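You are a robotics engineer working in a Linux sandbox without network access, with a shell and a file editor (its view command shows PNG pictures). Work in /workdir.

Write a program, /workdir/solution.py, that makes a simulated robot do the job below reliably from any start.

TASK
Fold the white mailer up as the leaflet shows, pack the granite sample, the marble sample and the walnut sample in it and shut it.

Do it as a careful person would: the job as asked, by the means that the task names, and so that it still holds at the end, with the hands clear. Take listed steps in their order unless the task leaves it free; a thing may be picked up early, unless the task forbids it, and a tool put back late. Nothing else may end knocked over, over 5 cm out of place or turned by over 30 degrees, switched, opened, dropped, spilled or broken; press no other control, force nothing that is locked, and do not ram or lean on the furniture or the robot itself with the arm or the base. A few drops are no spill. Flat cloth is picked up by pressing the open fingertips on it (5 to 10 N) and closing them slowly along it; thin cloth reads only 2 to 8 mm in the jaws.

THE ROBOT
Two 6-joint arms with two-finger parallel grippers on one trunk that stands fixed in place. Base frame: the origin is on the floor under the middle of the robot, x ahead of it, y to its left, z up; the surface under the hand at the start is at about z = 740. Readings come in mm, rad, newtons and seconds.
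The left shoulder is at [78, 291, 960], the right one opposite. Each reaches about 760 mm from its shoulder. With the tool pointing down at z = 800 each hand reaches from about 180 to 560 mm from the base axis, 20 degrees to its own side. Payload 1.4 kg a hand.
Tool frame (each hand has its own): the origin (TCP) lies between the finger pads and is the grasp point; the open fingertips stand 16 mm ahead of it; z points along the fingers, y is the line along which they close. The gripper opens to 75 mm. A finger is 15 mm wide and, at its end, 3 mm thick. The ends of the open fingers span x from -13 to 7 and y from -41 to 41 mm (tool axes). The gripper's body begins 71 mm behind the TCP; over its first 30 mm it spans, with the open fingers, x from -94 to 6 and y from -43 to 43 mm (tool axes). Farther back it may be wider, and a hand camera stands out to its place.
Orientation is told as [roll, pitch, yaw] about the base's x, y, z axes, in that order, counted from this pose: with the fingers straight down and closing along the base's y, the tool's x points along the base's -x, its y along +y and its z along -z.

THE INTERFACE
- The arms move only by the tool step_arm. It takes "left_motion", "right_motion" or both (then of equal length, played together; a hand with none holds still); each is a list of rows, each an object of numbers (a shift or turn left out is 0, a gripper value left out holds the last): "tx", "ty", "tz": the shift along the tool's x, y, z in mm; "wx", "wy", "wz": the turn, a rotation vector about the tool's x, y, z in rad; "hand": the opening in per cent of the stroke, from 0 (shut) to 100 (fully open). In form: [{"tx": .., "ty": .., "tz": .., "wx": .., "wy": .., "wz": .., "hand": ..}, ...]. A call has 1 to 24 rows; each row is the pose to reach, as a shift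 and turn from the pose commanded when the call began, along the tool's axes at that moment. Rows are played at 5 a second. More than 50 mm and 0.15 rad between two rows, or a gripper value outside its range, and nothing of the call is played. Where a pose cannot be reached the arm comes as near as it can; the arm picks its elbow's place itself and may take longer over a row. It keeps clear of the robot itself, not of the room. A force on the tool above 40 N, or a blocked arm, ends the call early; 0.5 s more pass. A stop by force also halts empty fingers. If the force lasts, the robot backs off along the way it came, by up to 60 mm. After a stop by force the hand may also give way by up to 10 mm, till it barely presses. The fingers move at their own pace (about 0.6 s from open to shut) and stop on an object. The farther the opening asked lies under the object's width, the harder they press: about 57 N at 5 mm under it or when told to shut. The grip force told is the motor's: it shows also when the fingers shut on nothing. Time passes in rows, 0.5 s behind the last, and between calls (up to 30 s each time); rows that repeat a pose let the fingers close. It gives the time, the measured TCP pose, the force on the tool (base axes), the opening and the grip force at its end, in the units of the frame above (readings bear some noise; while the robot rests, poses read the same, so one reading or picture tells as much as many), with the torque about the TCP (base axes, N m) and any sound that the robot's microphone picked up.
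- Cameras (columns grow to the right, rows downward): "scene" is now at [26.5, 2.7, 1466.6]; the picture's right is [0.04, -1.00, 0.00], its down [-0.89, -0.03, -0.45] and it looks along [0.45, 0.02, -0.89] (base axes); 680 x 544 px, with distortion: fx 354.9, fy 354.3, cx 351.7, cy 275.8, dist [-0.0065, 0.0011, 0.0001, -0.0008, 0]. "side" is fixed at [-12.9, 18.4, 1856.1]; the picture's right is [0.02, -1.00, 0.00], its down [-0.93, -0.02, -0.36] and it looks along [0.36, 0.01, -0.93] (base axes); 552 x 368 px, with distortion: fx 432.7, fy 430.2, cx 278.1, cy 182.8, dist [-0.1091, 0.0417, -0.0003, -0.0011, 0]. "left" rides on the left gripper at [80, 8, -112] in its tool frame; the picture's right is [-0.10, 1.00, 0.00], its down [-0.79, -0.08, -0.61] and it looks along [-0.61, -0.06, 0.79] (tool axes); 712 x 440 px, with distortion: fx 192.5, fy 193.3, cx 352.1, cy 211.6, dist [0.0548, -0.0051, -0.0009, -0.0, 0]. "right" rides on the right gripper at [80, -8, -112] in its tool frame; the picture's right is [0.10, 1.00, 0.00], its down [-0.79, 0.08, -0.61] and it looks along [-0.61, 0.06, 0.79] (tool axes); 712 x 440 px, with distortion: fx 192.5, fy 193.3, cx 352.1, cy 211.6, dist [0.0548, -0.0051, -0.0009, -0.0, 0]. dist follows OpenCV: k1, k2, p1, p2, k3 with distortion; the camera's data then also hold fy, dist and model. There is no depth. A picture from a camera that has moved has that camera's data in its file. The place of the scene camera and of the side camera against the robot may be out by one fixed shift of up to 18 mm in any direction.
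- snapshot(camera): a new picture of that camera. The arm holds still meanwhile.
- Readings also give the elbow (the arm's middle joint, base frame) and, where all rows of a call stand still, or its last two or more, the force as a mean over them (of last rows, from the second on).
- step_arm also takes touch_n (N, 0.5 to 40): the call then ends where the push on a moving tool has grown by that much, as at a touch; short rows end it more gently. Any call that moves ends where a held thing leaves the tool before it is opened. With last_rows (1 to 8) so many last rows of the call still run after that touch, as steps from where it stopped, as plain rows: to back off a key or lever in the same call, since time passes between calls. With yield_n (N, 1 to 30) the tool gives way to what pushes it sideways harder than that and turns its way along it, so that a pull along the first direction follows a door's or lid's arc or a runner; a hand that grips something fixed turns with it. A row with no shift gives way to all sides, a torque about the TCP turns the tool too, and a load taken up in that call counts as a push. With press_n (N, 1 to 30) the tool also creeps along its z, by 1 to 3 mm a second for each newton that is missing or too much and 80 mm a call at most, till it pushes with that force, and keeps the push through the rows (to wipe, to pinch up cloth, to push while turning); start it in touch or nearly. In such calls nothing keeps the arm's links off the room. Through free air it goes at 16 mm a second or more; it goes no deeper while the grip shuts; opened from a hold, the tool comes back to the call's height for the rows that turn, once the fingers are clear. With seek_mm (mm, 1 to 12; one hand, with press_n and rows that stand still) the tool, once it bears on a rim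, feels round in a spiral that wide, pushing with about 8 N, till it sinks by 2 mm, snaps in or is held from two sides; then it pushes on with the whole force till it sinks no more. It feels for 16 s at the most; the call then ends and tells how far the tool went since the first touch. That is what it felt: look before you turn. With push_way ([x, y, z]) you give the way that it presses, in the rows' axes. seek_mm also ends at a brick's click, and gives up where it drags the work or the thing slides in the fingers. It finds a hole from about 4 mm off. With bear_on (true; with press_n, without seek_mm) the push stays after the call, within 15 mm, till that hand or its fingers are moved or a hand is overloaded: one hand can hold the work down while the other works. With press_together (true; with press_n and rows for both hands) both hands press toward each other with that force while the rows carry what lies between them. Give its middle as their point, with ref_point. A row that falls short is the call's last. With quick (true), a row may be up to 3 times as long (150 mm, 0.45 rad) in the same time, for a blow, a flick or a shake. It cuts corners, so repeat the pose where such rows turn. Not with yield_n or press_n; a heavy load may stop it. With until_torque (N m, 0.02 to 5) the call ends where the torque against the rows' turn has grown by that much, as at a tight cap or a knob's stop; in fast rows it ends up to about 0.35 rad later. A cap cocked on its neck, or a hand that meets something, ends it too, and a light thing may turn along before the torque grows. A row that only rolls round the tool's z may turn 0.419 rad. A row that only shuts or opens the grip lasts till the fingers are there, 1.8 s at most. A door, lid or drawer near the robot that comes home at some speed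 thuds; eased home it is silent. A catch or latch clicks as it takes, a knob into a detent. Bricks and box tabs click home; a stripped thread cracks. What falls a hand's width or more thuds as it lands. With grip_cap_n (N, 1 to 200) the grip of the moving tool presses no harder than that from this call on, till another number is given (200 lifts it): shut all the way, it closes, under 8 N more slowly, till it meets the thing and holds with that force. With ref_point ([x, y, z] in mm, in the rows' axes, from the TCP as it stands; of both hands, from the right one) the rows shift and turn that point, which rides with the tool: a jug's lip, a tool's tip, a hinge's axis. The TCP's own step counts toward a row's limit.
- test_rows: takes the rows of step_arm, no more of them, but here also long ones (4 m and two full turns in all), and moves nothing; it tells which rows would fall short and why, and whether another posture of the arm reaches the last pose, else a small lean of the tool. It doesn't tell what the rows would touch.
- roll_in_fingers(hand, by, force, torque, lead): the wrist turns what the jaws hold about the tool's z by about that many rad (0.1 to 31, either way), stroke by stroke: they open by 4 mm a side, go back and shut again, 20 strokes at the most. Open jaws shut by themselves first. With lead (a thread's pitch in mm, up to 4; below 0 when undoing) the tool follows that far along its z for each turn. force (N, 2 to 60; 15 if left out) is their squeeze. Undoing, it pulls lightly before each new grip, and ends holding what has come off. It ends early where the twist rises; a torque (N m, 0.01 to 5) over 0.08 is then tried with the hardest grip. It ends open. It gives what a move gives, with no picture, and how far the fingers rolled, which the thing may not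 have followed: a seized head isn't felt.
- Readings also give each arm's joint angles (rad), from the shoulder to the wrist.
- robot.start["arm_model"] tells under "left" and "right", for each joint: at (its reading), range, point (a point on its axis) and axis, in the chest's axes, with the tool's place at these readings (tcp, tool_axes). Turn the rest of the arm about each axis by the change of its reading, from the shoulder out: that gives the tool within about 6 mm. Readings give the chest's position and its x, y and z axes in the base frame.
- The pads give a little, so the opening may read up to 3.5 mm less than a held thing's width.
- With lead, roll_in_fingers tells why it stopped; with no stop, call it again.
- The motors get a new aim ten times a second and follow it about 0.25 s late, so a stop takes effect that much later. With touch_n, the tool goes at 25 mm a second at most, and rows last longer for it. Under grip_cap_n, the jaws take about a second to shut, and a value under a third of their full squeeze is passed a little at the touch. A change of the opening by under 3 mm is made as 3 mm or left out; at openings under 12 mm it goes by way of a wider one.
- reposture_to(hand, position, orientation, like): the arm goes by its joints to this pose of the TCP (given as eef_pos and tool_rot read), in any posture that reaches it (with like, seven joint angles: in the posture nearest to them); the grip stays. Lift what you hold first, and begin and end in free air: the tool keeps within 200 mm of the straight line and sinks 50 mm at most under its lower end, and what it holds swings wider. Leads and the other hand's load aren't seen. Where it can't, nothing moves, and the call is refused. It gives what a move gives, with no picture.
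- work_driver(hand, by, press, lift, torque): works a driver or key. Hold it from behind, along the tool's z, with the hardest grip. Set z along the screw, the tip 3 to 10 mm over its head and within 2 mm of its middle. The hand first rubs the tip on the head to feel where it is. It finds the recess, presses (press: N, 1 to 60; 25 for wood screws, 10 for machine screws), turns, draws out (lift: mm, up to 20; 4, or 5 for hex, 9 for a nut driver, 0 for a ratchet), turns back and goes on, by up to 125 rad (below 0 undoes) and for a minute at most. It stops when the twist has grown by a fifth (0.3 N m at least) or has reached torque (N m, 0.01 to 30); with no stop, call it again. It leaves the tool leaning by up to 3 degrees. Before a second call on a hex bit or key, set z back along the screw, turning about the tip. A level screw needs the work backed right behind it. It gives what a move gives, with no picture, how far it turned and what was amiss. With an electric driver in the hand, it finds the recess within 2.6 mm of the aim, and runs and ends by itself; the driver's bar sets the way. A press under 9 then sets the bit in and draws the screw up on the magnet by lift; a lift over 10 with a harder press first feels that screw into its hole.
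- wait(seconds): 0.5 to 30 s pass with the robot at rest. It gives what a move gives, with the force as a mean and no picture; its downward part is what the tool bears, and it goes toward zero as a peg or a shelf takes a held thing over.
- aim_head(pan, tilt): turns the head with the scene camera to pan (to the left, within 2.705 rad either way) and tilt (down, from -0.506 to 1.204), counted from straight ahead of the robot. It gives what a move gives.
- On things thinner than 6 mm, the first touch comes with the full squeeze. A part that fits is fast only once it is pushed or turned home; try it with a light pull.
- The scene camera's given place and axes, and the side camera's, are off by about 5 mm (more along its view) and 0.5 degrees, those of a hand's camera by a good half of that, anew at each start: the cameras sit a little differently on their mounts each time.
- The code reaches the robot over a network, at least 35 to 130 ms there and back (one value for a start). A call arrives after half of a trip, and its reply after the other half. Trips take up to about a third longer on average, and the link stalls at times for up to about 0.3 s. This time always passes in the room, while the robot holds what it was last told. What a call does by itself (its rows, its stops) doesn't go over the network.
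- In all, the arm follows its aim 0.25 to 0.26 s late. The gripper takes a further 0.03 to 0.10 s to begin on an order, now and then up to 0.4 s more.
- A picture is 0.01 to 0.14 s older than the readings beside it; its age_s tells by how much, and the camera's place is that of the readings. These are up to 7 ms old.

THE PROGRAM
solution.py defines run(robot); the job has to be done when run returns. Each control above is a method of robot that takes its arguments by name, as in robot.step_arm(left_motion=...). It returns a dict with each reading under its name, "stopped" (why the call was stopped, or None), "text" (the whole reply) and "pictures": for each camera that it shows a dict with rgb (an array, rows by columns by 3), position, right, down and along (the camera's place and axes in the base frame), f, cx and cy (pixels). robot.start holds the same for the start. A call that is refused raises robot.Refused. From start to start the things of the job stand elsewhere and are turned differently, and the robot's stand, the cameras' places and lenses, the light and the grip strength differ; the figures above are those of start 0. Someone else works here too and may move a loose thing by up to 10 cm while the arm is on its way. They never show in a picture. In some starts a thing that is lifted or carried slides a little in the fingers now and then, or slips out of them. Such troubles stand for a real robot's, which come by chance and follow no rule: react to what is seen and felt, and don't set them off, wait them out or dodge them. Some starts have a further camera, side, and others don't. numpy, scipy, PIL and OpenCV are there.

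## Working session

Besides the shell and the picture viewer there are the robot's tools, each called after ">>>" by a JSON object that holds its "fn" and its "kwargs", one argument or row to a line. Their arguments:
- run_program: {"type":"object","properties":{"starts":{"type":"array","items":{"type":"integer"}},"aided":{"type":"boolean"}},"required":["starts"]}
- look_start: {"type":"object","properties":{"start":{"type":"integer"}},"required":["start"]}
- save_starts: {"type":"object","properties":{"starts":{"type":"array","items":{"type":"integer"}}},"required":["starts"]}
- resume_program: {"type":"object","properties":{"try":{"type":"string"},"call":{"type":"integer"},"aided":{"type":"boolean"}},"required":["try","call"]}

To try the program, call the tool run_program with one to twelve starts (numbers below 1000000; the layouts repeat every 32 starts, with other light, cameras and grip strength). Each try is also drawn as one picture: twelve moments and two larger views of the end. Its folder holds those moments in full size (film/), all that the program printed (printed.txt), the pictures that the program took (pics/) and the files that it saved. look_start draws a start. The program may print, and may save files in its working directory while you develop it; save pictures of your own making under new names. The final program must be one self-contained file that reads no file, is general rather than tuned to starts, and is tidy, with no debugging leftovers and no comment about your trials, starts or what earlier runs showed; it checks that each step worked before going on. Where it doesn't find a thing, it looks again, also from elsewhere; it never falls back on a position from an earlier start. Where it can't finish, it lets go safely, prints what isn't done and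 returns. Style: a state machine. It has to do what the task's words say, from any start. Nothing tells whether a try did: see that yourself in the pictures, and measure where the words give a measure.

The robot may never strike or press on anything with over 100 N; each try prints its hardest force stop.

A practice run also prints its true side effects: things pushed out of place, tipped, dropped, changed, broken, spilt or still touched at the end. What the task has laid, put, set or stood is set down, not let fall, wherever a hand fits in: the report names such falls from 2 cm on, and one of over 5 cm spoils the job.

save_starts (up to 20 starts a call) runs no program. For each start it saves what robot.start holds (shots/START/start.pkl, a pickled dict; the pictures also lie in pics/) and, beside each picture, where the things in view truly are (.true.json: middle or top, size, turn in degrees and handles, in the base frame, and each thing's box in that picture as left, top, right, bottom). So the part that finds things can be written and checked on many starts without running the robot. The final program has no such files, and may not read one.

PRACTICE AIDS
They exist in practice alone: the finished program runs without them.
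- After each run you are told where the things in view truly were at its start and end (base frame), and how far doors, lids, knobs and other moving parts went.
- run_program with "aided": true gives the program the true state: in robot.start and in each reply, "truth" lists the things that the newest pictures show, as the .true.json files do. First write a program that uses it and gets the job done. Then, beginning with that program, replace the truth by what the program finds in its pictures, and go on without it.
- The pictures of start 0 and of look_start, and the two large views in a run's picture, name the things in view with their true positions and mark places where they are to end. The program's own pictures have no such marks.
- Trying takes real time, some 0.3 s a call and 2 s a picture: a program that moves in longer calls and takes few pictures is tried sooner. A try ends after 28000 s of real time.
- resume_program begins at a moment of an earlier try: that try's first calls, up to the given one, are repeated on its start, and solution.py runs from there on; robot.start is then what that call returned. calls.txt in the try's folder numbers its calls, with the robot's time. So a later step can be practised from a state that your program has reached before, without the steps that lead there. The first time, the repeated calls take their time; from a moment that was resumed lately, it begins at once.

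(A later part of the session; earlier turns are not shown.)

View /workdir/view/m2.png

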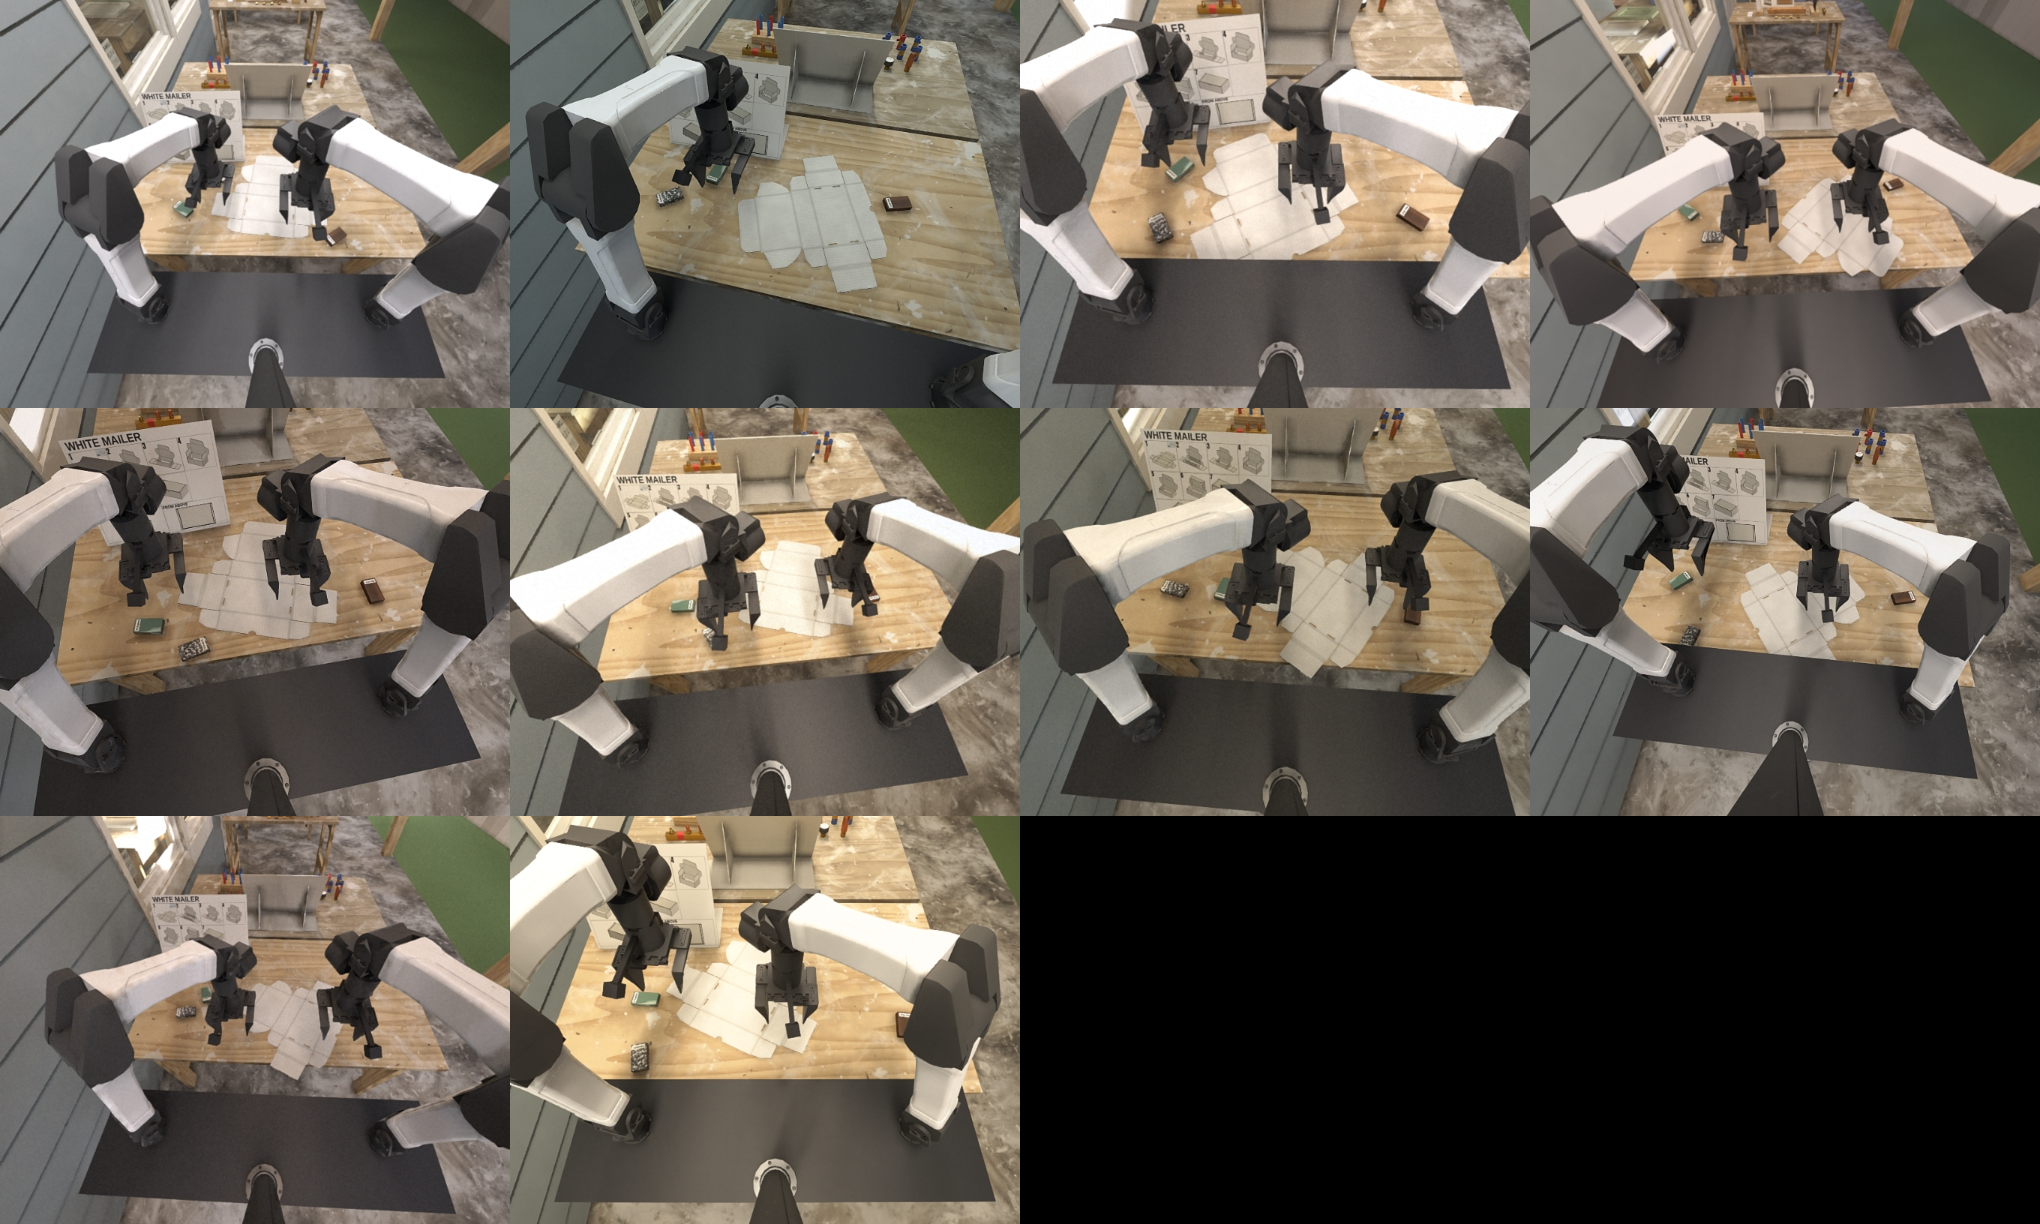

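```bash
mkdir -p /workdir/dev; cd /workdir; cat > dev/base0.py <<'EOF'
import numpy as np, cv2, time, json, pickle
from scipy.spatial.transform import Rotation as Rot
R0=np.diag([-1.,1,-1])
def rpy2R(r): return Rot.from_euler('xyz',r).as_matrix()@R0
def R2rpy(R): return Rot.from_matrix(R@R0).as_euler('xyz')
class H:
    def __init__(s,robot):
        s.r=robot; s.last=robot.start
        s.cmd={h:(np.array(s.last[h+'_eef_pos']),rpy2R(s.last[h+'_tool_rot'])) for h in ('left','right')}
    def rows(s,h,p,R,n,hand=None):
        p0,Ra=s.cmd[h]; w=Rot.from_matrix(Ra.T@R).as_rotvec(); t=Ra.T@(np.array(p)-p0)
        out=[]
        for i in range(1,n+1):
            a=i/n; d=dict(tx=t[0]*a,ty=t[1]*a,tz=t[2]*a,wx=w[0]*a,wy=w[1]*a,wz=w[2]*a)
            if hand is not None: d['hand']=hand
            out.append({k:float(v) for k,v in d.items()})
        return out
    def go(s,step=30,hand=None,opt={},**tg):
        n=1
        for h,(p,R) in tg.items():
            p0,Ra=s.cmd[h]
            n=max(n,int(np.ceil(np.linalg.norm(np.array(p)-p0)/step)),int(np.ceil(np.linalg.norm(Rot.from_matrix(Ra.T@R).as_rotvec())/0.13)))
        n=min(n,24)
        s.last=s.r.step_arm(**{h+'_motion':s.rows(h,p,R,n,hand) for h,(p,R) in tg.items()},**opt)
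        for h,(p,R) in tg.items():
            s.cmd[h]=(np.array(p,float),R)
            print(h,'cmd',np.round(p,1),np.round(R2rpy(R),3),'got',s.last[h+'_eef_pos'],s.last[h+'_tool_rot'],'F',s.last[h+'_contact_force'],s.last['stopped'])
        return s.last
EOF
cat dev/base0.py > solution.py; cat >> solution.py <<'EOF'
def run(robot):
    h=H(robot)
    print([k for k in robot.start]); print(dir(robot))
    r=h.go(left=([250,380,950],rpy2R([0,0,0])),right=([250,-380,950],rpy2R([0,0,0])))
    print(r['text']); print(list(r['pictures']))
    r=robot.snapshot(camera='scene'); print(r['text']); print(r.keys())
    robot.aim_head(pan=0.5,tilt=0.75)
    robot.snapshot(camera='scene')
    for p,rp in (([520,330,900],[0,0,0]),([540,330,960],[0,-0.1,0]),([540,250,960],[0,-0.1,0]),([540,400,960],[0,-0.1,0])):
        h.go(left=(p,rpy2R(rp)))
        robot.snapshot(camera='left')
    h.go(left=([250,380,950],rpy2R([0,0,0])))
    for p,rp in (([330,-40,880],[0,0.5,0]),([450,-40,880],[0,0.5,0]),([330,-180,830],[0,0.5,0]),([450,-150,830],[0,0.5,0])):
        h.go(right=(p,rpy2R(rp)))
        robot.snapshot(camera='right')
    h.go(right=([330,-130,900],rpy2R([0,0,0])),hand=0)
    robot.wait(seconds=1)
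    robot.snapshot(camera='right')
EOF
```

```text
(no output)
```

>>> {"fn": "run_program", "kwargs": {
  "starts": [0],
  "aided": true
}}

```text
start 0: the program ran to its end; ended at 24 s after 24 calls; force stops 0; side effects: none; picture: runs/003_start0/film.png
truly, at the start (base frame, mm): white mailer middle [340.0, -38.0, 741.0], turned -83.0 degrees; granite sample middle [283.0, 331.0, 749.0], turned -8.0 degrees; white mailer inside top [344.0, -37.0, 743.0], turned -83.0 degrees; marble sample middle [475.0, 270.0, 749.0], turned -80.0 degrees; walnut sample middle [514.0, -388.0, 749.0], turned 160.0 degrees; white mailer right front ear middle [266.0, -180.0, 741.0], turned to -0.0 degrees (shut 90.0, open 0.0); white mailer right outer wall middle [358.0, -176.0, 741.0], turned to 0.0 degrees (shut 90.0, open 0.0); white mailer right wall top middle [362.0, -211.0, 741.0], turned to 0.0 degrees (shut 90.0, open 0.0); white mailer front wall middle [248.0, -49.0, 741.0], turned to 0.0 degrees (shut 90.0, open 0.0); white mailer left inner wall middle [313.0, 170.0, 741.0], turned to 0.0 degrees (shut 90.0, open 0.0); white mailer right inner wall middle [366.0, -245.0, 741.0], turned to 0.0 degrees (shut 90.0, open 0.0); white mailer left wall top middle [318.0, 136.0, 741.0], turned to 0.0 degrees (shut 90.0, open 0.0); white mailer left outer wall middle [322.0, 101.0, 741.0], turned to 0.0 degrees (shut 90.0, open 0.0); white mailer right back ear middle [448.0, -157.0, 741.0], turned to 0.0 degrees (shut 90.0, open 0.0); white mailer left front ear middle [232.0, 82.0, 741.0], turned to -0.0 degrees (shut 90.0, open 0.0); white mailer back wall middle [432.0, -26.0, 741.0], turned to -0.0 degrees (shut 90.0, open 0.0)
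truly, at the end (base frame, mm): white mailer middle [340.0, -38.0, 741.0], turned -83.0 degrees; granite sample middle [283.0, 331.0, 749.0], turned -8.0 degrees; white mailer inside top [344.0, -37.0, 743.0], turned -83.0 degrees; marble sample middle [475.0, 270.0, 749.0], turned -80.0 degrees; walnut sample middle [514.0, -388.0, 749.0], turned 160.0 degrees; white mailer right front ear middle [266.0, -180.0, 741.0], turned to -0.0 degrees (shut 90.0, open 0.0); white mailer front wall middle [248.0, -49.0, 741.0], turned to 0.0 degrees (shut 90.0, open 0.0); white mailer right outer wall middle [358.0, -176.0, 741.0], turned to 0.0 degrees (shut 90.0, open 0.0); white mailer right wall top middle [362.0, -211.0, 741.0], turned to 0.0 degrees (shut 90.0, open 0.0); white mailer right inner wall middle [366.0, -245.0, 741.0], turned to 0.0 degrees (shut 90.0, open 0.0); white mailer left inner wall middle [313.0, 170.0, 741.0], turned to 0.0 degrees (shut 90.0, open 0.0); white mailer left front ear middle [232.0, 82.0, 741.0], turned to -0.0 degrees (shut 90.0, open 0.0); white mailer left wall top middle [318.0, 136.0, 741.0], turned to 0.0 degrees (shut 90.0, open 0.0); white mailer right back ear middle [448.0, -157.0, 741.0], turned to 0.0 degrees (shut 90.0, open 0.0); white mailer back wall middle [432.0, -26.0, 741.0], turned to -0.0 degrees (shut 90.0, open 0.0); white mailer left outer wall middle [322.0, 101.0, 741.0], turned to 0.0 degrees (shut 90.0, open 0.0)
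truly, parts that move: white mailer right front ear turns from 90 (shut) to 0 (open) degrees: -0 at the start, -0 to -0 on the way, -0 at the end; white mailer right outer wall turns from 90 (shut) to 0 (open) degrees: 0 at the start, 0 to 0 on the way, 0 at the end; white mailer right wall top turns from 90 (shut) to 0 (open) degrees: 0 at the start, 0 to 0 on the way, 0 at the end; white mailer front wall turns from 90 (shut) to 0 (open) degrees: 0 at the start, 0 to 0 on the way, 0 at the end; white mailer left inner wall turns from 90 (shut) to 0 (open) degrees: 0 at the start, 0 to 0 on the way, 0 at the end; white mailer right inner wall turns from 90 (shut) to 0 (open) degrees: 0 at the start, 0 to 0 on the way, 0 at the end; white mailer left wall top turns from 90 (shut) to 0 (open) degrees: 0 at the start, 0 to 0 on the way, 0 at the end; white mailer left outer wall turns from 90 (shut) to 0 (open) degrees: 0 at the start, 0 to 0 on the way, 0 at the end
__le__', '__lt__', '__module__', '__ne__', '__new__', '__reduce__', '__reduce_ex__', '__repr__', '__setattr__', '__sizeof__', '__static_attributes__', '__str__', '__subclasshook__', '__weakref__', '_answer', '_n', 'start']
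left cmd [250 380 950] [0. 0. 0.] got [250.2, 381.0, 950.6] [0.007, 0.0, 0.002] F [-1.3, -0.3, 0.7] None
right cmd [ 250 -380  950] [0. 0. 0.] got [248.4, -380.8, 950.5] [-0.005, 0.003, 0.0] F [-1.8, 1.5, -1.1] None
clock: 2.4
left_eef_pos: [250.2, 381.0, 950.6]
left_tool_rot: [0.007, 0.0, 0.002]
left_contact_force: [-1.3, -0.3, 0.7]
left_ft_torque: [0.03, 0.07, 0.04]
left_finger_gap: 75.0
left_finger_force: 0.0
left_joint angles: [-0.33, -0.087, 0.0, 2.025, 1.201, 1.578, -0.326]
left_elbow: [56.9, 299.2, 1222.9]
right_eef_pos: [248.4, -380.8, 950.5]
right_tool_rot: [-0.005, 0.003, 0.0]
right_contact_force: [-1.8, 1.5, -1.1]
right_ft_torque: [-0.02, 0.05, -0.08]
right_finger_gap: 75.0
right_finger_force: 0.2
right_joint angles: [-0.332, -0.087, 0.0, 2.028, 1.204, 1.576, -0.33]
right_elbow: [57.0, -299.1, 1222.9]
left joints allow a turn about the tool's z of: [1.745, -2.618]
right joints allow a turn about the tool's z of: [2.618, -1.745]
chest position: [0.2, -0.0, 959.9]
chest axes: [[1.0, 0.0, 0.0], [0.0, 1.0, 0.0001], [0.0, -0.0001, 1.0]]
head pan, tilt: [0.038, 1.103]
[]
taken
dict_keys(['stopped', 'text', 'taken', 'truth', 'pictures'])
left cmd [520 330 900] [0. 0. 0.] got [508.6, 330.7, 901.9] [0.002, 0.014, -0.002] F [-2.5, 0.2, -0.7] None
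left cmd [540 330 960] [ 0.  -0.1  0. ] got [513.8, 331.1, 911.6] [0.004, -0.028, -0.002] F [-10.6, -0.3, -1.7] None
left cmd [540 250 960] [ 0.  -0.1  0. ] got [512.7, 250.0, 910.9] [-0.002, -0.028, -0.004] F [2.8, 0.3, 2.1] None
left cmd [540 400 960] [ 0.  -0.1  0. ] got [511.7, 372.0, 909.7] [0.007, -0.028, 0.002] F [7.9, 1.6, 0.8] None
left cmd [250 380 950] [0. 0. 0.] got [226.4, 349.1, 917.4] [0.0, 0.059, 0.005] F [3.7, -0.2, 0.2] None
right cmd [330 -40 880] [0.  0.5 0. ] got [322.2, -68.8, 884.4] [0.0, 0.455, -0.001] F [-4.0, -2.5, -0.3] None
right cmd [450 -40 880] [0.  0.5 0. ] got [323.9, -69.3, 884.5] [0.0, 0.454, -0.003] F [-4.4, -0.7, 0.5] None
right cmd [ 330 -180  830] [0.  0.5 0. ] got [204.5, -208.8, 829.0] [0.0, 0.459, -0.011] F [2.9, 0.7, -1.1] None
right cmd [ 450 -150  830] [0.  0.5 0. ] got [324.9, -182.2, 834.9] [0.006, 0.454, -0.004] F [-5.3, -1.4, 1.8] None
right cmd [ 330 -130  900] [0. 0. 0.] got [204.1, -161.5, 898.7] [0.014, -0.054, -0.003] F [2.1, 1.2, 1.8] None
```

```bash
cd /workdir; ls runs/003_start0 runs/003_start0/*/; cat runs/003_start0/calls.txt | head -40; head -c 900 runs/003_start0/printed.txt
```

```text
runs/003_start0:
calls.txt
film
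film.png
pics
printed.txt
solution.py

runs/003_start0/film/:
00_0s.png
01_2s.png
02_2s.png
03_4s.png
04_4s.png
05_11s.png
06_11s.png
07_16s.png
08_16s.png
09_22s.png
10_22s.png
11_24s.png

runs/003_start0/pics/:
000_left.json
000_left.png
000_right.json
000_right.png
000_scene.json
000_scene.png
000_side.json
000_side.png
002_scene.json
002_scene.png
004_scene.json
004_scene.png
006_left.json
006_left.png
008_left.json
008_left.png
010_left.json
010_left.png
013_left.json
013_left.png
017_right.json
017_right.png
019_right.json
019_right.png
021_right.json
021_right.png
023_right.json
023_right.png
027_right.json
027_right.png
1 2.4 s step_arm
2 2.4 s snapshot
3 3.8 s aim_head
4 3.9 s snapshot
5 6.5 s step_arm
6 6.5 s snapshot
7 7.6 s step_arm
8 7.6 s snapshot
9 8.8 s step_arm
10 8.9 s snapshot
11 10.5 s step_arm
12 10.6 s snapshot
13 13.2 s step_arm
14 16.1 s step_arm
15 16.2 s snapshot
16 17.0 s step_arm
17 17.0 s snapshot
18 19.0 s step_arm
19 19.1 s snapshot
20 20.6 s step_arm
21 20.7 s snapshot
22 22.3 s step_arm
23 23.8 s wait
24 23.9 s snapshot
['stopped', 'text', 'clock', 'left_eef_pos', 'left_tool_rot', 'left_contact_force', 'left_ft_torque', 'left_finger_gap', 'left_finger_force', 'left_joint angles', 'left_elbow', 'right_eef_pos', 'right_tool_rot', 'right_contact_force', 'right_ft_torque', 'right_finger_gap', 'right_finger_force', 'right_joint angles', 'right_elbow', 'chest position', 'chest axes', 'head pan, tilt', 'truth', 'pictures', 'arm_model']
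['Refused', '__class__', '__delattr__', '__dict__', '__dir__', '__doc__', '__eq__', '__firstlineno__', '__format__', '__ge__', '__getattr__', '__getattribute__', '__getstate__', '__gt__', '__hash__', '__init__', '__init_subclass__', '__le__', '__lt__', '__module__', '__ne__', '__new__', '__reduce__', '__reduce_ex__', '__repr__', '__setattr__', '__sizeof__', '__static_attributes__', '__str__', '__subclasshook__', '__weakref__', '_answer', '_n', 'start']
left cmd [250 380 950] [0.
```

```bash
cd /workdir; python3 -c "
import cv2,numpy as np
a=cv2.imread('runs/003_start0/pics/008_left.png'); a=cv2.rotate(a,cv2.ROTATE_180)
b=cv2.imread('runs/003_start0/pics/004_scene.png')
cv2.imwrite('view/a.png',cv2.resize(a,None,fx=2,fy=2,interpolation=cv2.INTER_CUBIC))
cv2.imwrite('view/b.png',b)
"
```

```text
(no output)
```

View /workdir/view/a.png

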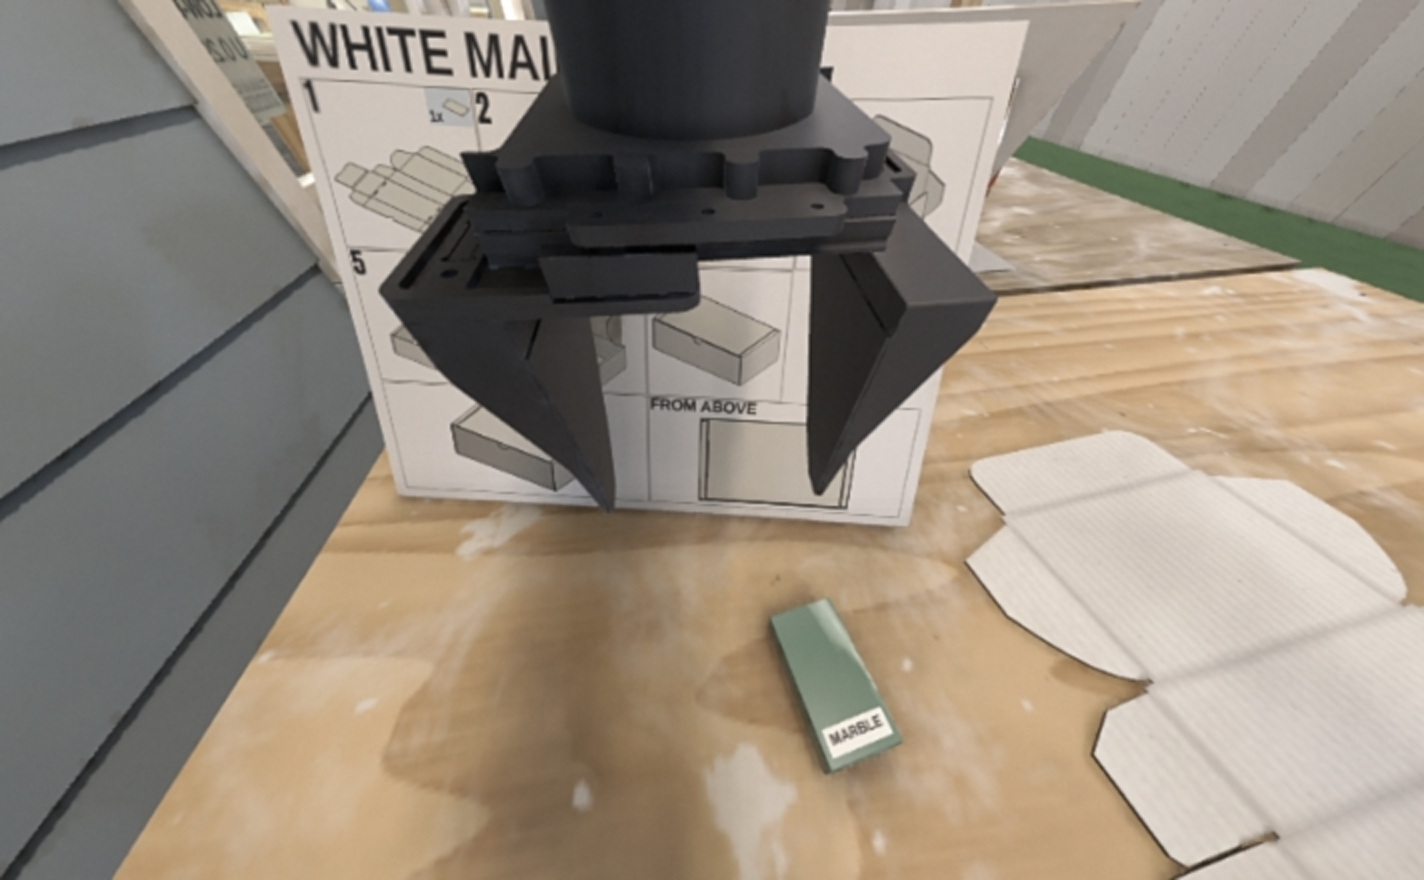

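View /workdir/view/b.png

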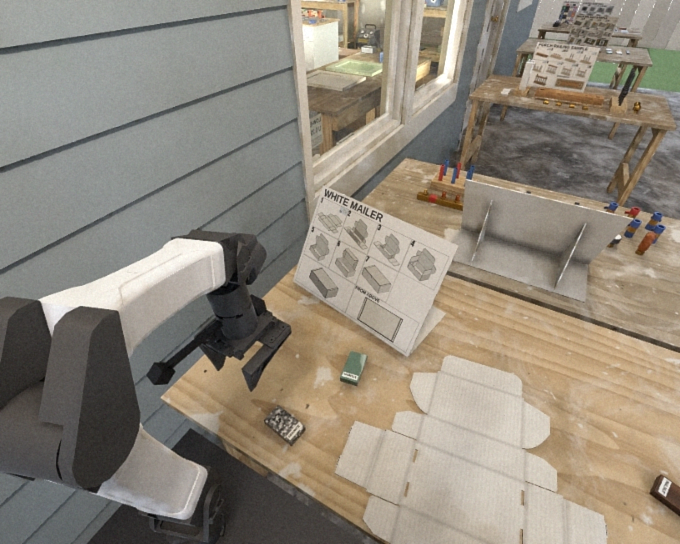

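```bash
cd /workdir; cat > dev/kin0.py <<'EOF'
import numpy as np, pickle
from scipy.spatial.transform import Rotation as Rot
np.set_printoptions(precision=3,suppress=True,linewidth=150)
def fk(m,q):
    R=np.eye(3); t=np.zeros(3); pts=[];axs=[]
    for i in range(7):
        a=np.array(m['axis'][i]); p=np.array(m['point'][i])
        pts.append(R@p+t); axs.append(R@a)
        if i==2: continue
        Ri=Rot.from_rotvec(a/np.linalg.norm(a)*(q[i]-m['at'][i])).as_matrix()
        t=R@(p-Ri@p)+t; R=R@Ri
    return R@np.array(m['tcp'])+t, R@np.array(m['tool_axes']).T, np.array(pts), np.array(axs)
if __name__=='__main__':
  for s in (0,1,5):
    d=pickle.load(open(f'shots/{s}/start.pkl','rb'))
    print(d['chest position'],d['left_eef_pos'],d['right_eef_pos'],d['head pan, tilt'])
    for h in ('left','right'):
        m=d['arm_model'][h]
        p,R,pts,axs=fk(m,[0,0,0,np.pi/2,0,np.pi/2,0])
        print(h,p,R.T.ravel()); print(np.hstack([pts,axs]))
EOF
python3 dev/kin0.py
```

```text
[0.2, -0.0, 959.9] [292.1, 163.2, 1017.1] [303.4, -138.4, 987.8] [0.038, 1.103]
left [565.232 299.985 279.964] [-0. -0. -1.  0.  1. -0.  1. -0. -0.]
[[ 60.    300.    -40.9     0.      0.     -1.   ]
 [ 80.035 299.939   0.      0.      1.      0.   ]
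 [ 80.035 299.939   0.      0.      0.      0.   ]
 [ 80.01  300.003 264.042   0.      1.     -0.   ]
 [325.003 299.941 323.97    0.      1.      0.   ]
 [398.916 299.995 363.479  -0.      0.      1.   ]
 [434.303 299.958 323.978  -1.      0.      0.   ]]
right [ 565.326 -300.039  280.007] [-0. -0. -1.  0.  1. -0.  1. -0. -0.]
[[  60.    -300.     -40.9      0.       0.       1.   ]
 [  79.97  -299.962    0.      -0.       1.       0.   ]
 [  79.97  -299.962    0.       0.       0.       0.   ]
 [  80.042 -299.978  264.024   -0.       1.       0.   ]
 [ 325.047 -299.93   324.003   -0.       1.       0.   ]
 [ 399.027 -300.006  363.437   -0.      -0.      -1.   ]
 [ 434.348 -299.975  323.973    1.      -0.      -0.   ]]
[-0.0, -0.0, 960.0] [354.4, 173.9, 952.9] [338.5, -509.8, 952.2] [0.176, 0.77]
left [565.281 299.95  280.134] [ 0. -0. -1.  0.  1. -0.  1. -0.  0.]
[[ 60.    300.    -40.9     0.      0.     -1.   ]
 [ 79.967 299.954  -0.      0.      1.      0.   ]
 [ 79.967 299.954  -0.      0.      0.      0.   ]
 [ 79.976 299.965 263.961   0.      1.     -0.   ]
 [324.955 299.984 324.042   0.      1.      0.   ]
 [398.961 299.974 363.613  -0.      0.      1.   ]
 [434.255 299.963 324.058  -1.      0.     -0.   ]]
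right [ 565.298 -300.002  280.035] [-0.  0. -1.  0.  1.  0.  1. -0. -0.]
[[  60.    -300.     -40.9      0.       0.       1.   ]
 [  79.972 -299.956    0.       0.       1.       0.   ]
 [  79.972 -299.956    0.       0.       0.       0.   ]
 [  79.989 -299.984  264.01     0.       1.       0.   ]
 [ 324.969 -299.974  324.058    0.       1.      -0.   ]
 [ 399.054 -300.055  363.581   -0.       0.      -1.   ]
 [ 434.273 -300.021  324.076    1.      -0.      -0.   ]]
[0.0, -0.1, 959.8] [313.6, 117.6, 952.7] [334.2, -210.2, 952.8] [-0.166, 1.066]
left [565.324 299.904 279.916] [-0.  0. -1.  0.  1.  0.  1. -0. -0.]
[[ 60.    300.    -40.9     0.      0.     -1.   ]
 [ 79.981 299.944  -0.     -0.      1.      0.   ]
 [ 79.981 299.944  -0.      0.      0.      0.   ]
 [ 79.998 299.906 263.999  -0.      1.      0.   ]
 [325.041 299.983 323.944  -0.      1.      0.   ]
 [399.028 299.989 363.367   0.     -0.      1.   ]
 [434.342 299.955 323.873  -1.      0.      0.   ]]
right [ 565.302 -300.041  279.983] [-0.  0. -1. -0.  1.  0.  1.  0. -0.]
[[  60.    -300.     -40.9      0.       0.       1.   ]
 [  79.945 -300.011    0.      -0.       1.       0.   ]
 [  79.945 -300.011    0.       0.       0.       0.   ]
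 [  79.97  -299.991  264.025   -0.       1.       0.   ]
 [ 324.996 -300.01   324.019   -0.       1.      -0.   ]
 [ 399.024 -300.045  363.541   -0.      -0.      -1.   ]
 [ 434.296 -300.042  324.066    1.       0.      -0.   ]]
```

```bash
cd /workdir; cat > dev/ik0.py <<'EOF'
import numpy as np
from scipy.spatial.transform import Rotation as Rot
R0=np.diag([-1.,1,-1])
def rpy2R(r): return Rot.from_euler('xyz',r).as_matrix()@R0
LO=np.array([-2.583,-1.536,0.035,-1.536,0.035,-2.059]); HI=np.array([3.019,2.059,3.054,1.536,3.107,2.059])
def ik(h,p,R):
    s=1 if h=='left' else -1
    w2=np.array(p)-166.3*R[:,2]-44*R[:,0]-[60,300*s,960]
    a=np.arctan2(w2[1],w2[0]); e=np.array([np.cos(a),np.sin(a),0]); n=np.array([-e[1],e[0],0])
    z=R[:,2]; zn=z@n; u=z-zn*n; u/=np.linalg.norm(u)
    w1=w2-74*u; r=w1@e-20; hh=w1[2]
    L1=264; L2=np.hypot(245,60); off=np.arctan2(60,245)
    d=np.hypot(r,hh); c=(d*d-L1*L1-L2*L2)/(2*L1*L2)
    if abs(c)>1: return None
    b=np.arccos(c)
    up=np.arctan2(hh,r)+np.arctan2(L2*np.sin(b),L1+L2*np.cos(b))
    q2=np.pi/2-up; q4=b+off; 
    fore=up-b-off
    q5=(fore-np.arctan2(u[2],u@e)+np.pi)%(2*np.pi)-np.pi
    q6=np.pi/2+s*np.arcsin(zn)
    x0=np.cross(n,u); y0=np.cross(z,x0)
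    roll=np.arctan2(R[:,0]@y0,R[:,0]@x0)
    return np.array([-s*a,q2,q4,q5,q6,-s*roll])
def margin(h,p,R):
    q=ik(h,p,R)
    return -9 if q is None else min((q-LO).min(),(HI-q).min())
if __name__=='__main__':
    import pickle
    from kin0 import fk
    d=pickle.load(open('shots/0/start.pkl','rb'))
    for h in ('left','right'):
        q=np.array([0.3,0.4,0,1.3,0.9,1.2,0.7]); p,R,_,_=fk(d['arm_model'][h],q)
        print(ik(h,p+[0,0,960],R))
    for pit in (0,-0.3,-0.6,0.3,0.6):
      for z in (755,800,850,900,950):
        rs=[r for r in range(0,800,10) if margin('left',[60+r,300,z],rpy2R([0,pit,0]))>0.03]
        print(pit,z,(min(rs),max(rs)) if rs else None)
EOF
python3 dev/ik0.py
```

```text
[0.3 0.4 1.3 0.9 1.2 0.7]
[0.3 0.4 1.3 0.9 1.2 0.7]
0 755 (70, 490)
0 800 (30, 480)
0 850 (0, 470)
0 900 (0, 450)
0 950 (40, 410)
-0.3 755 (140, 560)
-0.3 800 (100, 550)
-0.3 850 (10, 540)
-0.3 900 (20, 530)
-0.3 950 (40, 500)
-0.6 755 (220, 630)
-0.6 800 (190, 630)
-0.6 850 (90, 620)
-0.6 900 (70, 600)
-0.6 950 (60, 580)
0.3 755 (0, 410)
0.3 800 (0, 400)
0.3 850 (0, 380)
0.3 900 (0, 340)
0.3 950 (50, 270)
0.6 755 (0, 330)
0.6 800 (0, 310)
0.6 850 (0, 280)
0.6 900 (0, 220)
0.6 950 None
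```

```bash
cd /workdir; cat dev/base0.py > solution.py; cat >> solution.py <<'EOF'
def run(robot):
    h=H(robot)
    r=h.go(left=([350,330,1000],rpy2R([0,-0.5,0])),right=([250,-380,950],rpy2R([0,0,0])))
    for p,rp in (([560,330,1060],[0,-1.3,0]),([600,390,1040],[0,-1.3,0]),([600,260,1040],[0,-1.3,0]),([560,330,960],[0,-1.3,0])):
        h.go(left=(p,rpy2R(rp)))
        robot.snapshot(camera='left')
    h.go(left=([250,380,950],rpy2R([0,0,0])))
    for p,rp in (([400,-40,900],[0,-0.3,0]),([520,-40,900],[0,-0.4,0]),([600,-40,880],[0,-0.8,0]),([330,-180,830],[0,0.0,0]),([450,-150,830],[0,0.0,0])):
        h.go(right=(p,rpy2R(rp)))
        robot.snapshot(camera='right')
    h.go(left=([340,60,900],rpy2R([0,0,0])),right=([340,-130,900],rpy2R([0,0,-1.57])))
    robot.snapshot(camera='left')
    robot.snapshot(camera='right')
    h.go(left=([340,20,900],rpy2R([0,0,1.2])),right=([340,-130,900],rpy2R([0,0,0])),hand=0)
    robot.snapshot(camera='left')
    robot.snapshot(camera='right')
    robot.snapshot(camera='scene')
EOF
```

```text
(no output)
```

>>> {"fn": "run_program", "kwargs": {
  "starts": [0]
}}

```text
start 0: the program ran to its end; ended at 29 s after 27 calls; force stops 0; side effects: none; picture: runs/004_start0/film.png
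truly, at the start (base frame, mm): white mailer middle [340.0, -38.0, 741.0], turned -83.0 degrees; granite sample middle [283.0, 331.0, 749.0], turned -8.0 degrees; white mailer inside top [344.0, -37.0, 743.0], turned -83.0 degrees; marble sample middle [475.0, 270.0, 749.0], turned -80.0 degrees; walnut sample middle [514.0, -388.0, 749.0], turned 160.0 degrees; white mailer right front ear middle [266.0, -180.0, 741.0], turned to -0.0 degrees (shut 90.0, open 0.0); white mailer right outer wall middle [358.0, -176.0, 741.0], turned to 0.0 degrees (shut 90.0, open 0.0); white mailer right wall top middle [362.0, -211.0, 741.0], turned to 0.0 degrees (shut 90.0, open 0.0); white mailer front wall middle [248.0, -49.0, 741.0], turned to 0.0 degrees (shut 90.0, open 0.0); white mailer left inner wall middle [313.0, 170.0, 741.0], turned to 0.0 degrees (shut 90.0, open 0.0); white mailer right inner wall middle [366.0, -245.0, 741.0], turned to 0.0 degrees (shut 90.0, open 0.0); white mailer left wall top middle [318.0, 136.0, 741.0], turned to 0.0 degrees (shut 90.0, open 0.0); white mailer left outer wall middle [322.0, 101.0, 741.0], turned to 0.0 degrees (shut 90.0, open 0.0); white mailer right back ear middle [448.0, -157.0, 741.0], turned to 0.0 degrees (shut 90.0, open 0.0); white mailer left front ear middle [232.0, 82.0, 741.0], turned to -0.0 degrees (shut 90.0, open 0.0); white mailer back wall middle [432.0, -26.0, 741.0], turned to -0.0 degrees (shut 90.0, open 0.0)
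truly, at the end (base frame, mm): white mailer middle [340.0, -38.0, 741.0], turned -83.0 degrees; granite sample middle [283.0, 331.0, 749.0], turned -8.0 degrees; white mailer inside top [344.0, -37.0, 743.0], turned -83.0 degrees; marble sample middle [475.0, 270.0, 749.0], turned -80.0 degrees; walnut sample middle [514.0, -388.0, 749.0], turned 160.0 degrees; white mailer right outer wall middle [358.0, -176.0, 741.0], turned to 0.0 degrees (shut 90.0, open 0.0); white mailer left outer wall middle [322.0, 101.0, 741.0], turned to 0.0 degrees (shut 90.0, open 0.0); white mailer right wall top middle [362.0, -211.0, 741.0], turned to 0.0 degrees (shut 90.0, open 0.0); white mailer right front ear middle [266.0, -180.0, 741.0], turned to -0.0 degrees (shut 90.0, open 0.0); white mailer back wall middle [432.0, -26.0, 741.0], turned to -0.0 degrees (shut 90.0, open 0.0); white mailer front wall middle [248.0, -49.0, 741.0], turned to 0.0 degrees (shut 90.0, open 0.0); white mailer right back ear middle [448.0, -157.0, 741.0], turned to 0.0 degrees (shut 90.0, open 0.0); white mailer left back ear middle [414.0, 105.0, 741.0], turned to 0.0 degrees (shut 90.0, open 0.0); white mailer right inner wall middle [366.0, -245.0, 741.0], turned to 0.0 degrees (shut 90.0, open 0.0); white mailer left wall top middle [318.0, 136.0, 741.0], turned to 0.0 degrees (shut 90.0, open 0.0); white mailer left front ear middle [232.0, 82.0, 741.0], turned to -0.0 degrees (shut 90.0, open 0.0)
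truly, parts that move: white mailer right front ear turns from 90 (shut) to 0 (open) degrees: -0 at the start, -0 to -0 on the way, -0 at the end; white mailer right outer wall turns from 90 (shut) to 0 (open) degrees: 0 at the start, 0 to 0 on the way, 0 at the end; white mailer right wall top turns from 90 (shut) to 0 (open) degrees: 0 at the start, 0 to 0 on the way, 0 at the end; white mailer front wall turns from 90 (shut) to 0 (open) degrees: 0 at the start, 0 to 0 on the way, 0 at the end; white mailer left inner wall turns from 90 (shut) to 0 (open) degrees: 0 at the start, 0 to 0 on the way, 0 at the end; white mailer right inner wall turns from 90 (shut) to 0 (open) degrees: 0 at the start, 0 to 0 on the way, 0 at the end; white mailer left wall top turns from 90 (shut) to 0 (open) degrees: 0 at the start, 0 to 0 on the way, 0 at the end; white mailer left outer wall turns from 90 (shut) to 0 (open) degrees: 0 at the start, 0 to 0 on the way, 0 at the end
left cmd [ 350  330 1000] [ 0.  -0.5  0. ] got [349.7, 330.8, 1000.0] [0.002, -0.497, 0.007] F [-2.4, -0.6, -1.0] None
right cmd [ 250 -380  950] [0. 0. 0.] got [248.0, -380.7, 950.3] [-0.005, 0.003, 0.0] F [2.0, 0.2, 1.6] None
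left cmd [ 560  330 1060] [ 0.  -1.3  0. ] got [559.8, 330.0, 1060.1] [-0.002, -1.293, 0.003] F [-1.8, 1.2, 1.7] None
left cmd [ 600  390 1040] [ 0.  -1.3  0. ] got [597.6, 391.0, 1038.8] [-0.018, -1.293, 0.021] F [-4.8, -0.8, -0.3] None
left cmd [ 600  260 1040] [ 0.  -1.3  0. ] got [598.5, 261.1, 1039.7] [-0.005, -1.297, 0.004] F [-1.3, 0.4, -1.0] None
left cmd [560 330 960] [ 0.  -1.3  0. ] got [559.4, 331.0, 960.2] [-0.014, -1.296, 0.017] F [1.1, -0.6, 3.6] None
left cmd [250 380 950] [0. 0. 0.] got [251.6, 377.8, 949.1] [0.0, -0.004, 0.002] F [1.0, 1.4, 1.9] None
right cmd [400 -40 900] [ 0.  -0.3  0. ] got [399.2, -38.6, 900.5] [0.004, -0.302, 0.002] F [1.7, 0.5, 1.3] None
right cmd [520 -40 900] [ 0.  -0.4  0. ] got [522.9, -40.4, 902.0] [0.004, -0.402, -0.007] F [-5.8, -3.3, -0.1] None
right cmd [600 -40 880] [ 0.  -0.8  0. ] got [599.4, -38.7, 880.8] [0.012, -0.796, -0.012] F [-1.0, 0.5, 2.1] None
right cmd [ 330 -180  830] [0. 0. 0.] got [329.4, -179.9, 829.0] [0.002, -0.002, -0.005] F [4.2, 1.8, -0.3] None
right cmd [ 450 -150  830] [0. 0. 0.] got [449.4, -151.0, 830.1] [0.0, -0.004, -0.007] F [-6.2, -2.1, 0.4] None
left cmd [340  60 900] [0. 0. 0.] got [339.2, 57.5, 901.4] [-0.004, 0.0, -0.002] F [-4.6, 4.1, -0.7] None
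right cmd [ 340 -130  900] [ 0.    0.   -1.57] got [341.7, -130.6, 900.3] [0.004, 0.004, -1.569] F [3.7, 1.3, 0.2] None
left cmd [340  20 900] [0.  0.  1.2] got [340.4, 20.2, 898.9] [0.007, 0.0, 1.199] F [2.4, -2.8, 0.6] None
right cmd [ 340 -130  900] [0. 0. 0.] got [340.7, -130.3, 900.1] [0.004, -0.003, -0.007] F [-3.0, -1.6, 0.1] None
```

```bash
cd /workdir; ls runs/004_start0/pics/*.png | xargs -n1 basename | tr '\n' ' '; python3 -c "
import cv2,numpy as np,glob
f=sorted(glob.glob('runs/004_start0/pics/*_left.png'))[1]
a=cv2.imread(f); a=cv2.rotate(a,cv2.ROTATE_180)[170:440,130:600]
cv2.imwrite('view/a.png',cv2.resize(a,None,fx=3,fy=3,interpolation=cv2.INTER_CUBIC))
"
```

```text
000_left.png 000_right.png 000_scene.png 000_side.png 003_left.png 006_left.png 008_left.png 010_left.png 014_right.png 016_right.png 019_right.png 021_right.png 023_right.png 026_left.png 027_right.png 029_left.png 030_right.png 031_scene.png 
```

View /workdir/view/a.png

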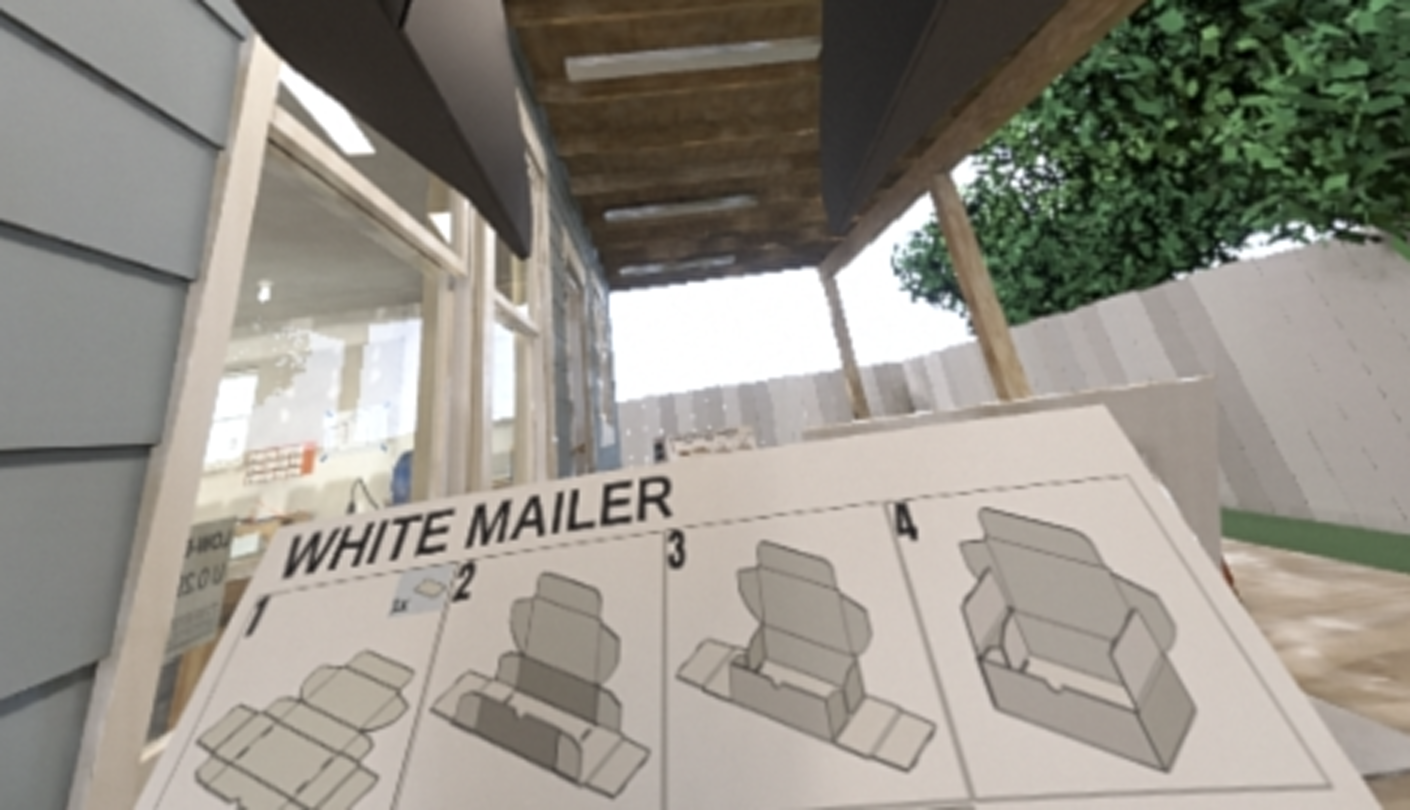

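```bash
cd /workdir; python3 -c "
import cv2,numpy as np,glob
a=cv2.imread('runs/004_start0/pics/010_left.png'); a=cv2.rotate(a,cv2.ROTATE_180)[220:440,130:600]
b=cv2.imread('runs/003_start0/pics/004_scene.png')[180:360,285:470]
a=cv2.resize(a,None,fx=2.5,fy=2.5,interpolation=cv2.INTER_CUBIC)
b=cv2.resize(b,(560,550),interpolation=cv2.INTER_CUBIC)
cv2.imwrite('view/a.png',np.hstack([a,b]))
"
```

```text
(no output)
```

View /workdir/view/a.png

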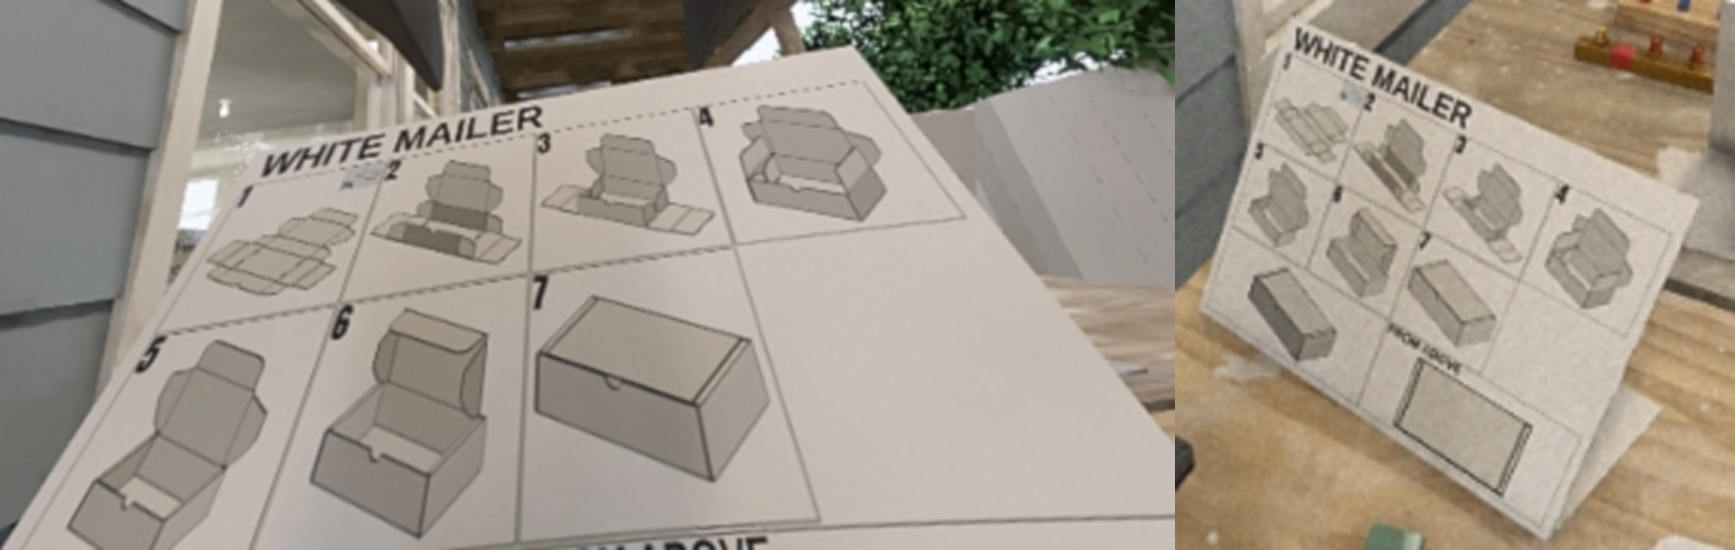

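```bash
cd /workdir; cat > dev/vis0.py <<'EOF'
import numpy as np, cv2, json
def load(path):
    c=json.load(open(path.replace('.png','.json')))
    c={k:(np.array(v) if isinstance(v,list) else v) for k,v in c.items()}
    c['rgb']=cv2.imread(path)[:,:,::-1].copy(); return c
def project(c,P):
    d=np.asarray(P,float)-c['position']
    z=d@c['along']; z=np.where(z<1,1,z); x=d@c['right']/z; y=d@c['down']/z
    k1,k2,p1,p2,k3=c.get('dist',np.zeros(5)); r2=np.minimum(x*x+y*y,6); g=1+k1*r2+k2*r2*r2+k3*r2**3
    u=x*g+2*p1*x*y+p2*(r2+2*x*x); v=y*g+p1*(r2+2*y*y)+2*p2*x*y
    return np.stack([c['f']*u+c['cx'],c.get('fy',c['f'])*v+c['cy']],-1)
def rect(c,o,ex,ey,xr,yr,s):
    xs=np.arange(xr[0],xr[1],1/s); ys=np.arange(yr[1],yr[0],-1/s)
    X,Y=np.meshgrid(xs,ys); P=np.array(o)+X[...,None]*ex+Y[...,None]*ey
    uv=project(c,P).astype(np.float32)
    return cv2.remap(c['rgb'],uv[...,0],uv[...,1],cv2.INTER_CUBIC)
EOF
python3 -c "
import sys; sys.path.insert(0,'dev')
from vis0 import *
a=np.radians(-82.6); ex=np.array([np.cos(a),np.sin(a),0]); ey=np.array([-ex[1],ex[0],0])
out=[]
for f in ('runs/004_start0/pics/014_right.png',):
    im=rect(load(f),[340,-38,743],ex,ey,(-260,260),(-140,320),2.4)
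    for x in range(-250,260,50): cv2.putText(im,str(x),(int((x+260)*2.4),15),0,0.5,(255,0,0)); cv2.line(im,(int((x+260)*2.4),0),(int((x+260)*2.4),25),(255,0,0))
    for y in range(-100,320,50): cv2.putText(im,str(y),(0,int((320-y)*2.4)),0,0.5,(255,0,0)); cv2.line(im,(0,int((320-y)*2.4)),(25,int((320-y)*2.4)),(255,0,0))
    out.append(im)
cv2.imwrite('view/a.png',np.hstack(out)[:,:,::-1])
"
```

```text
(no output)
```

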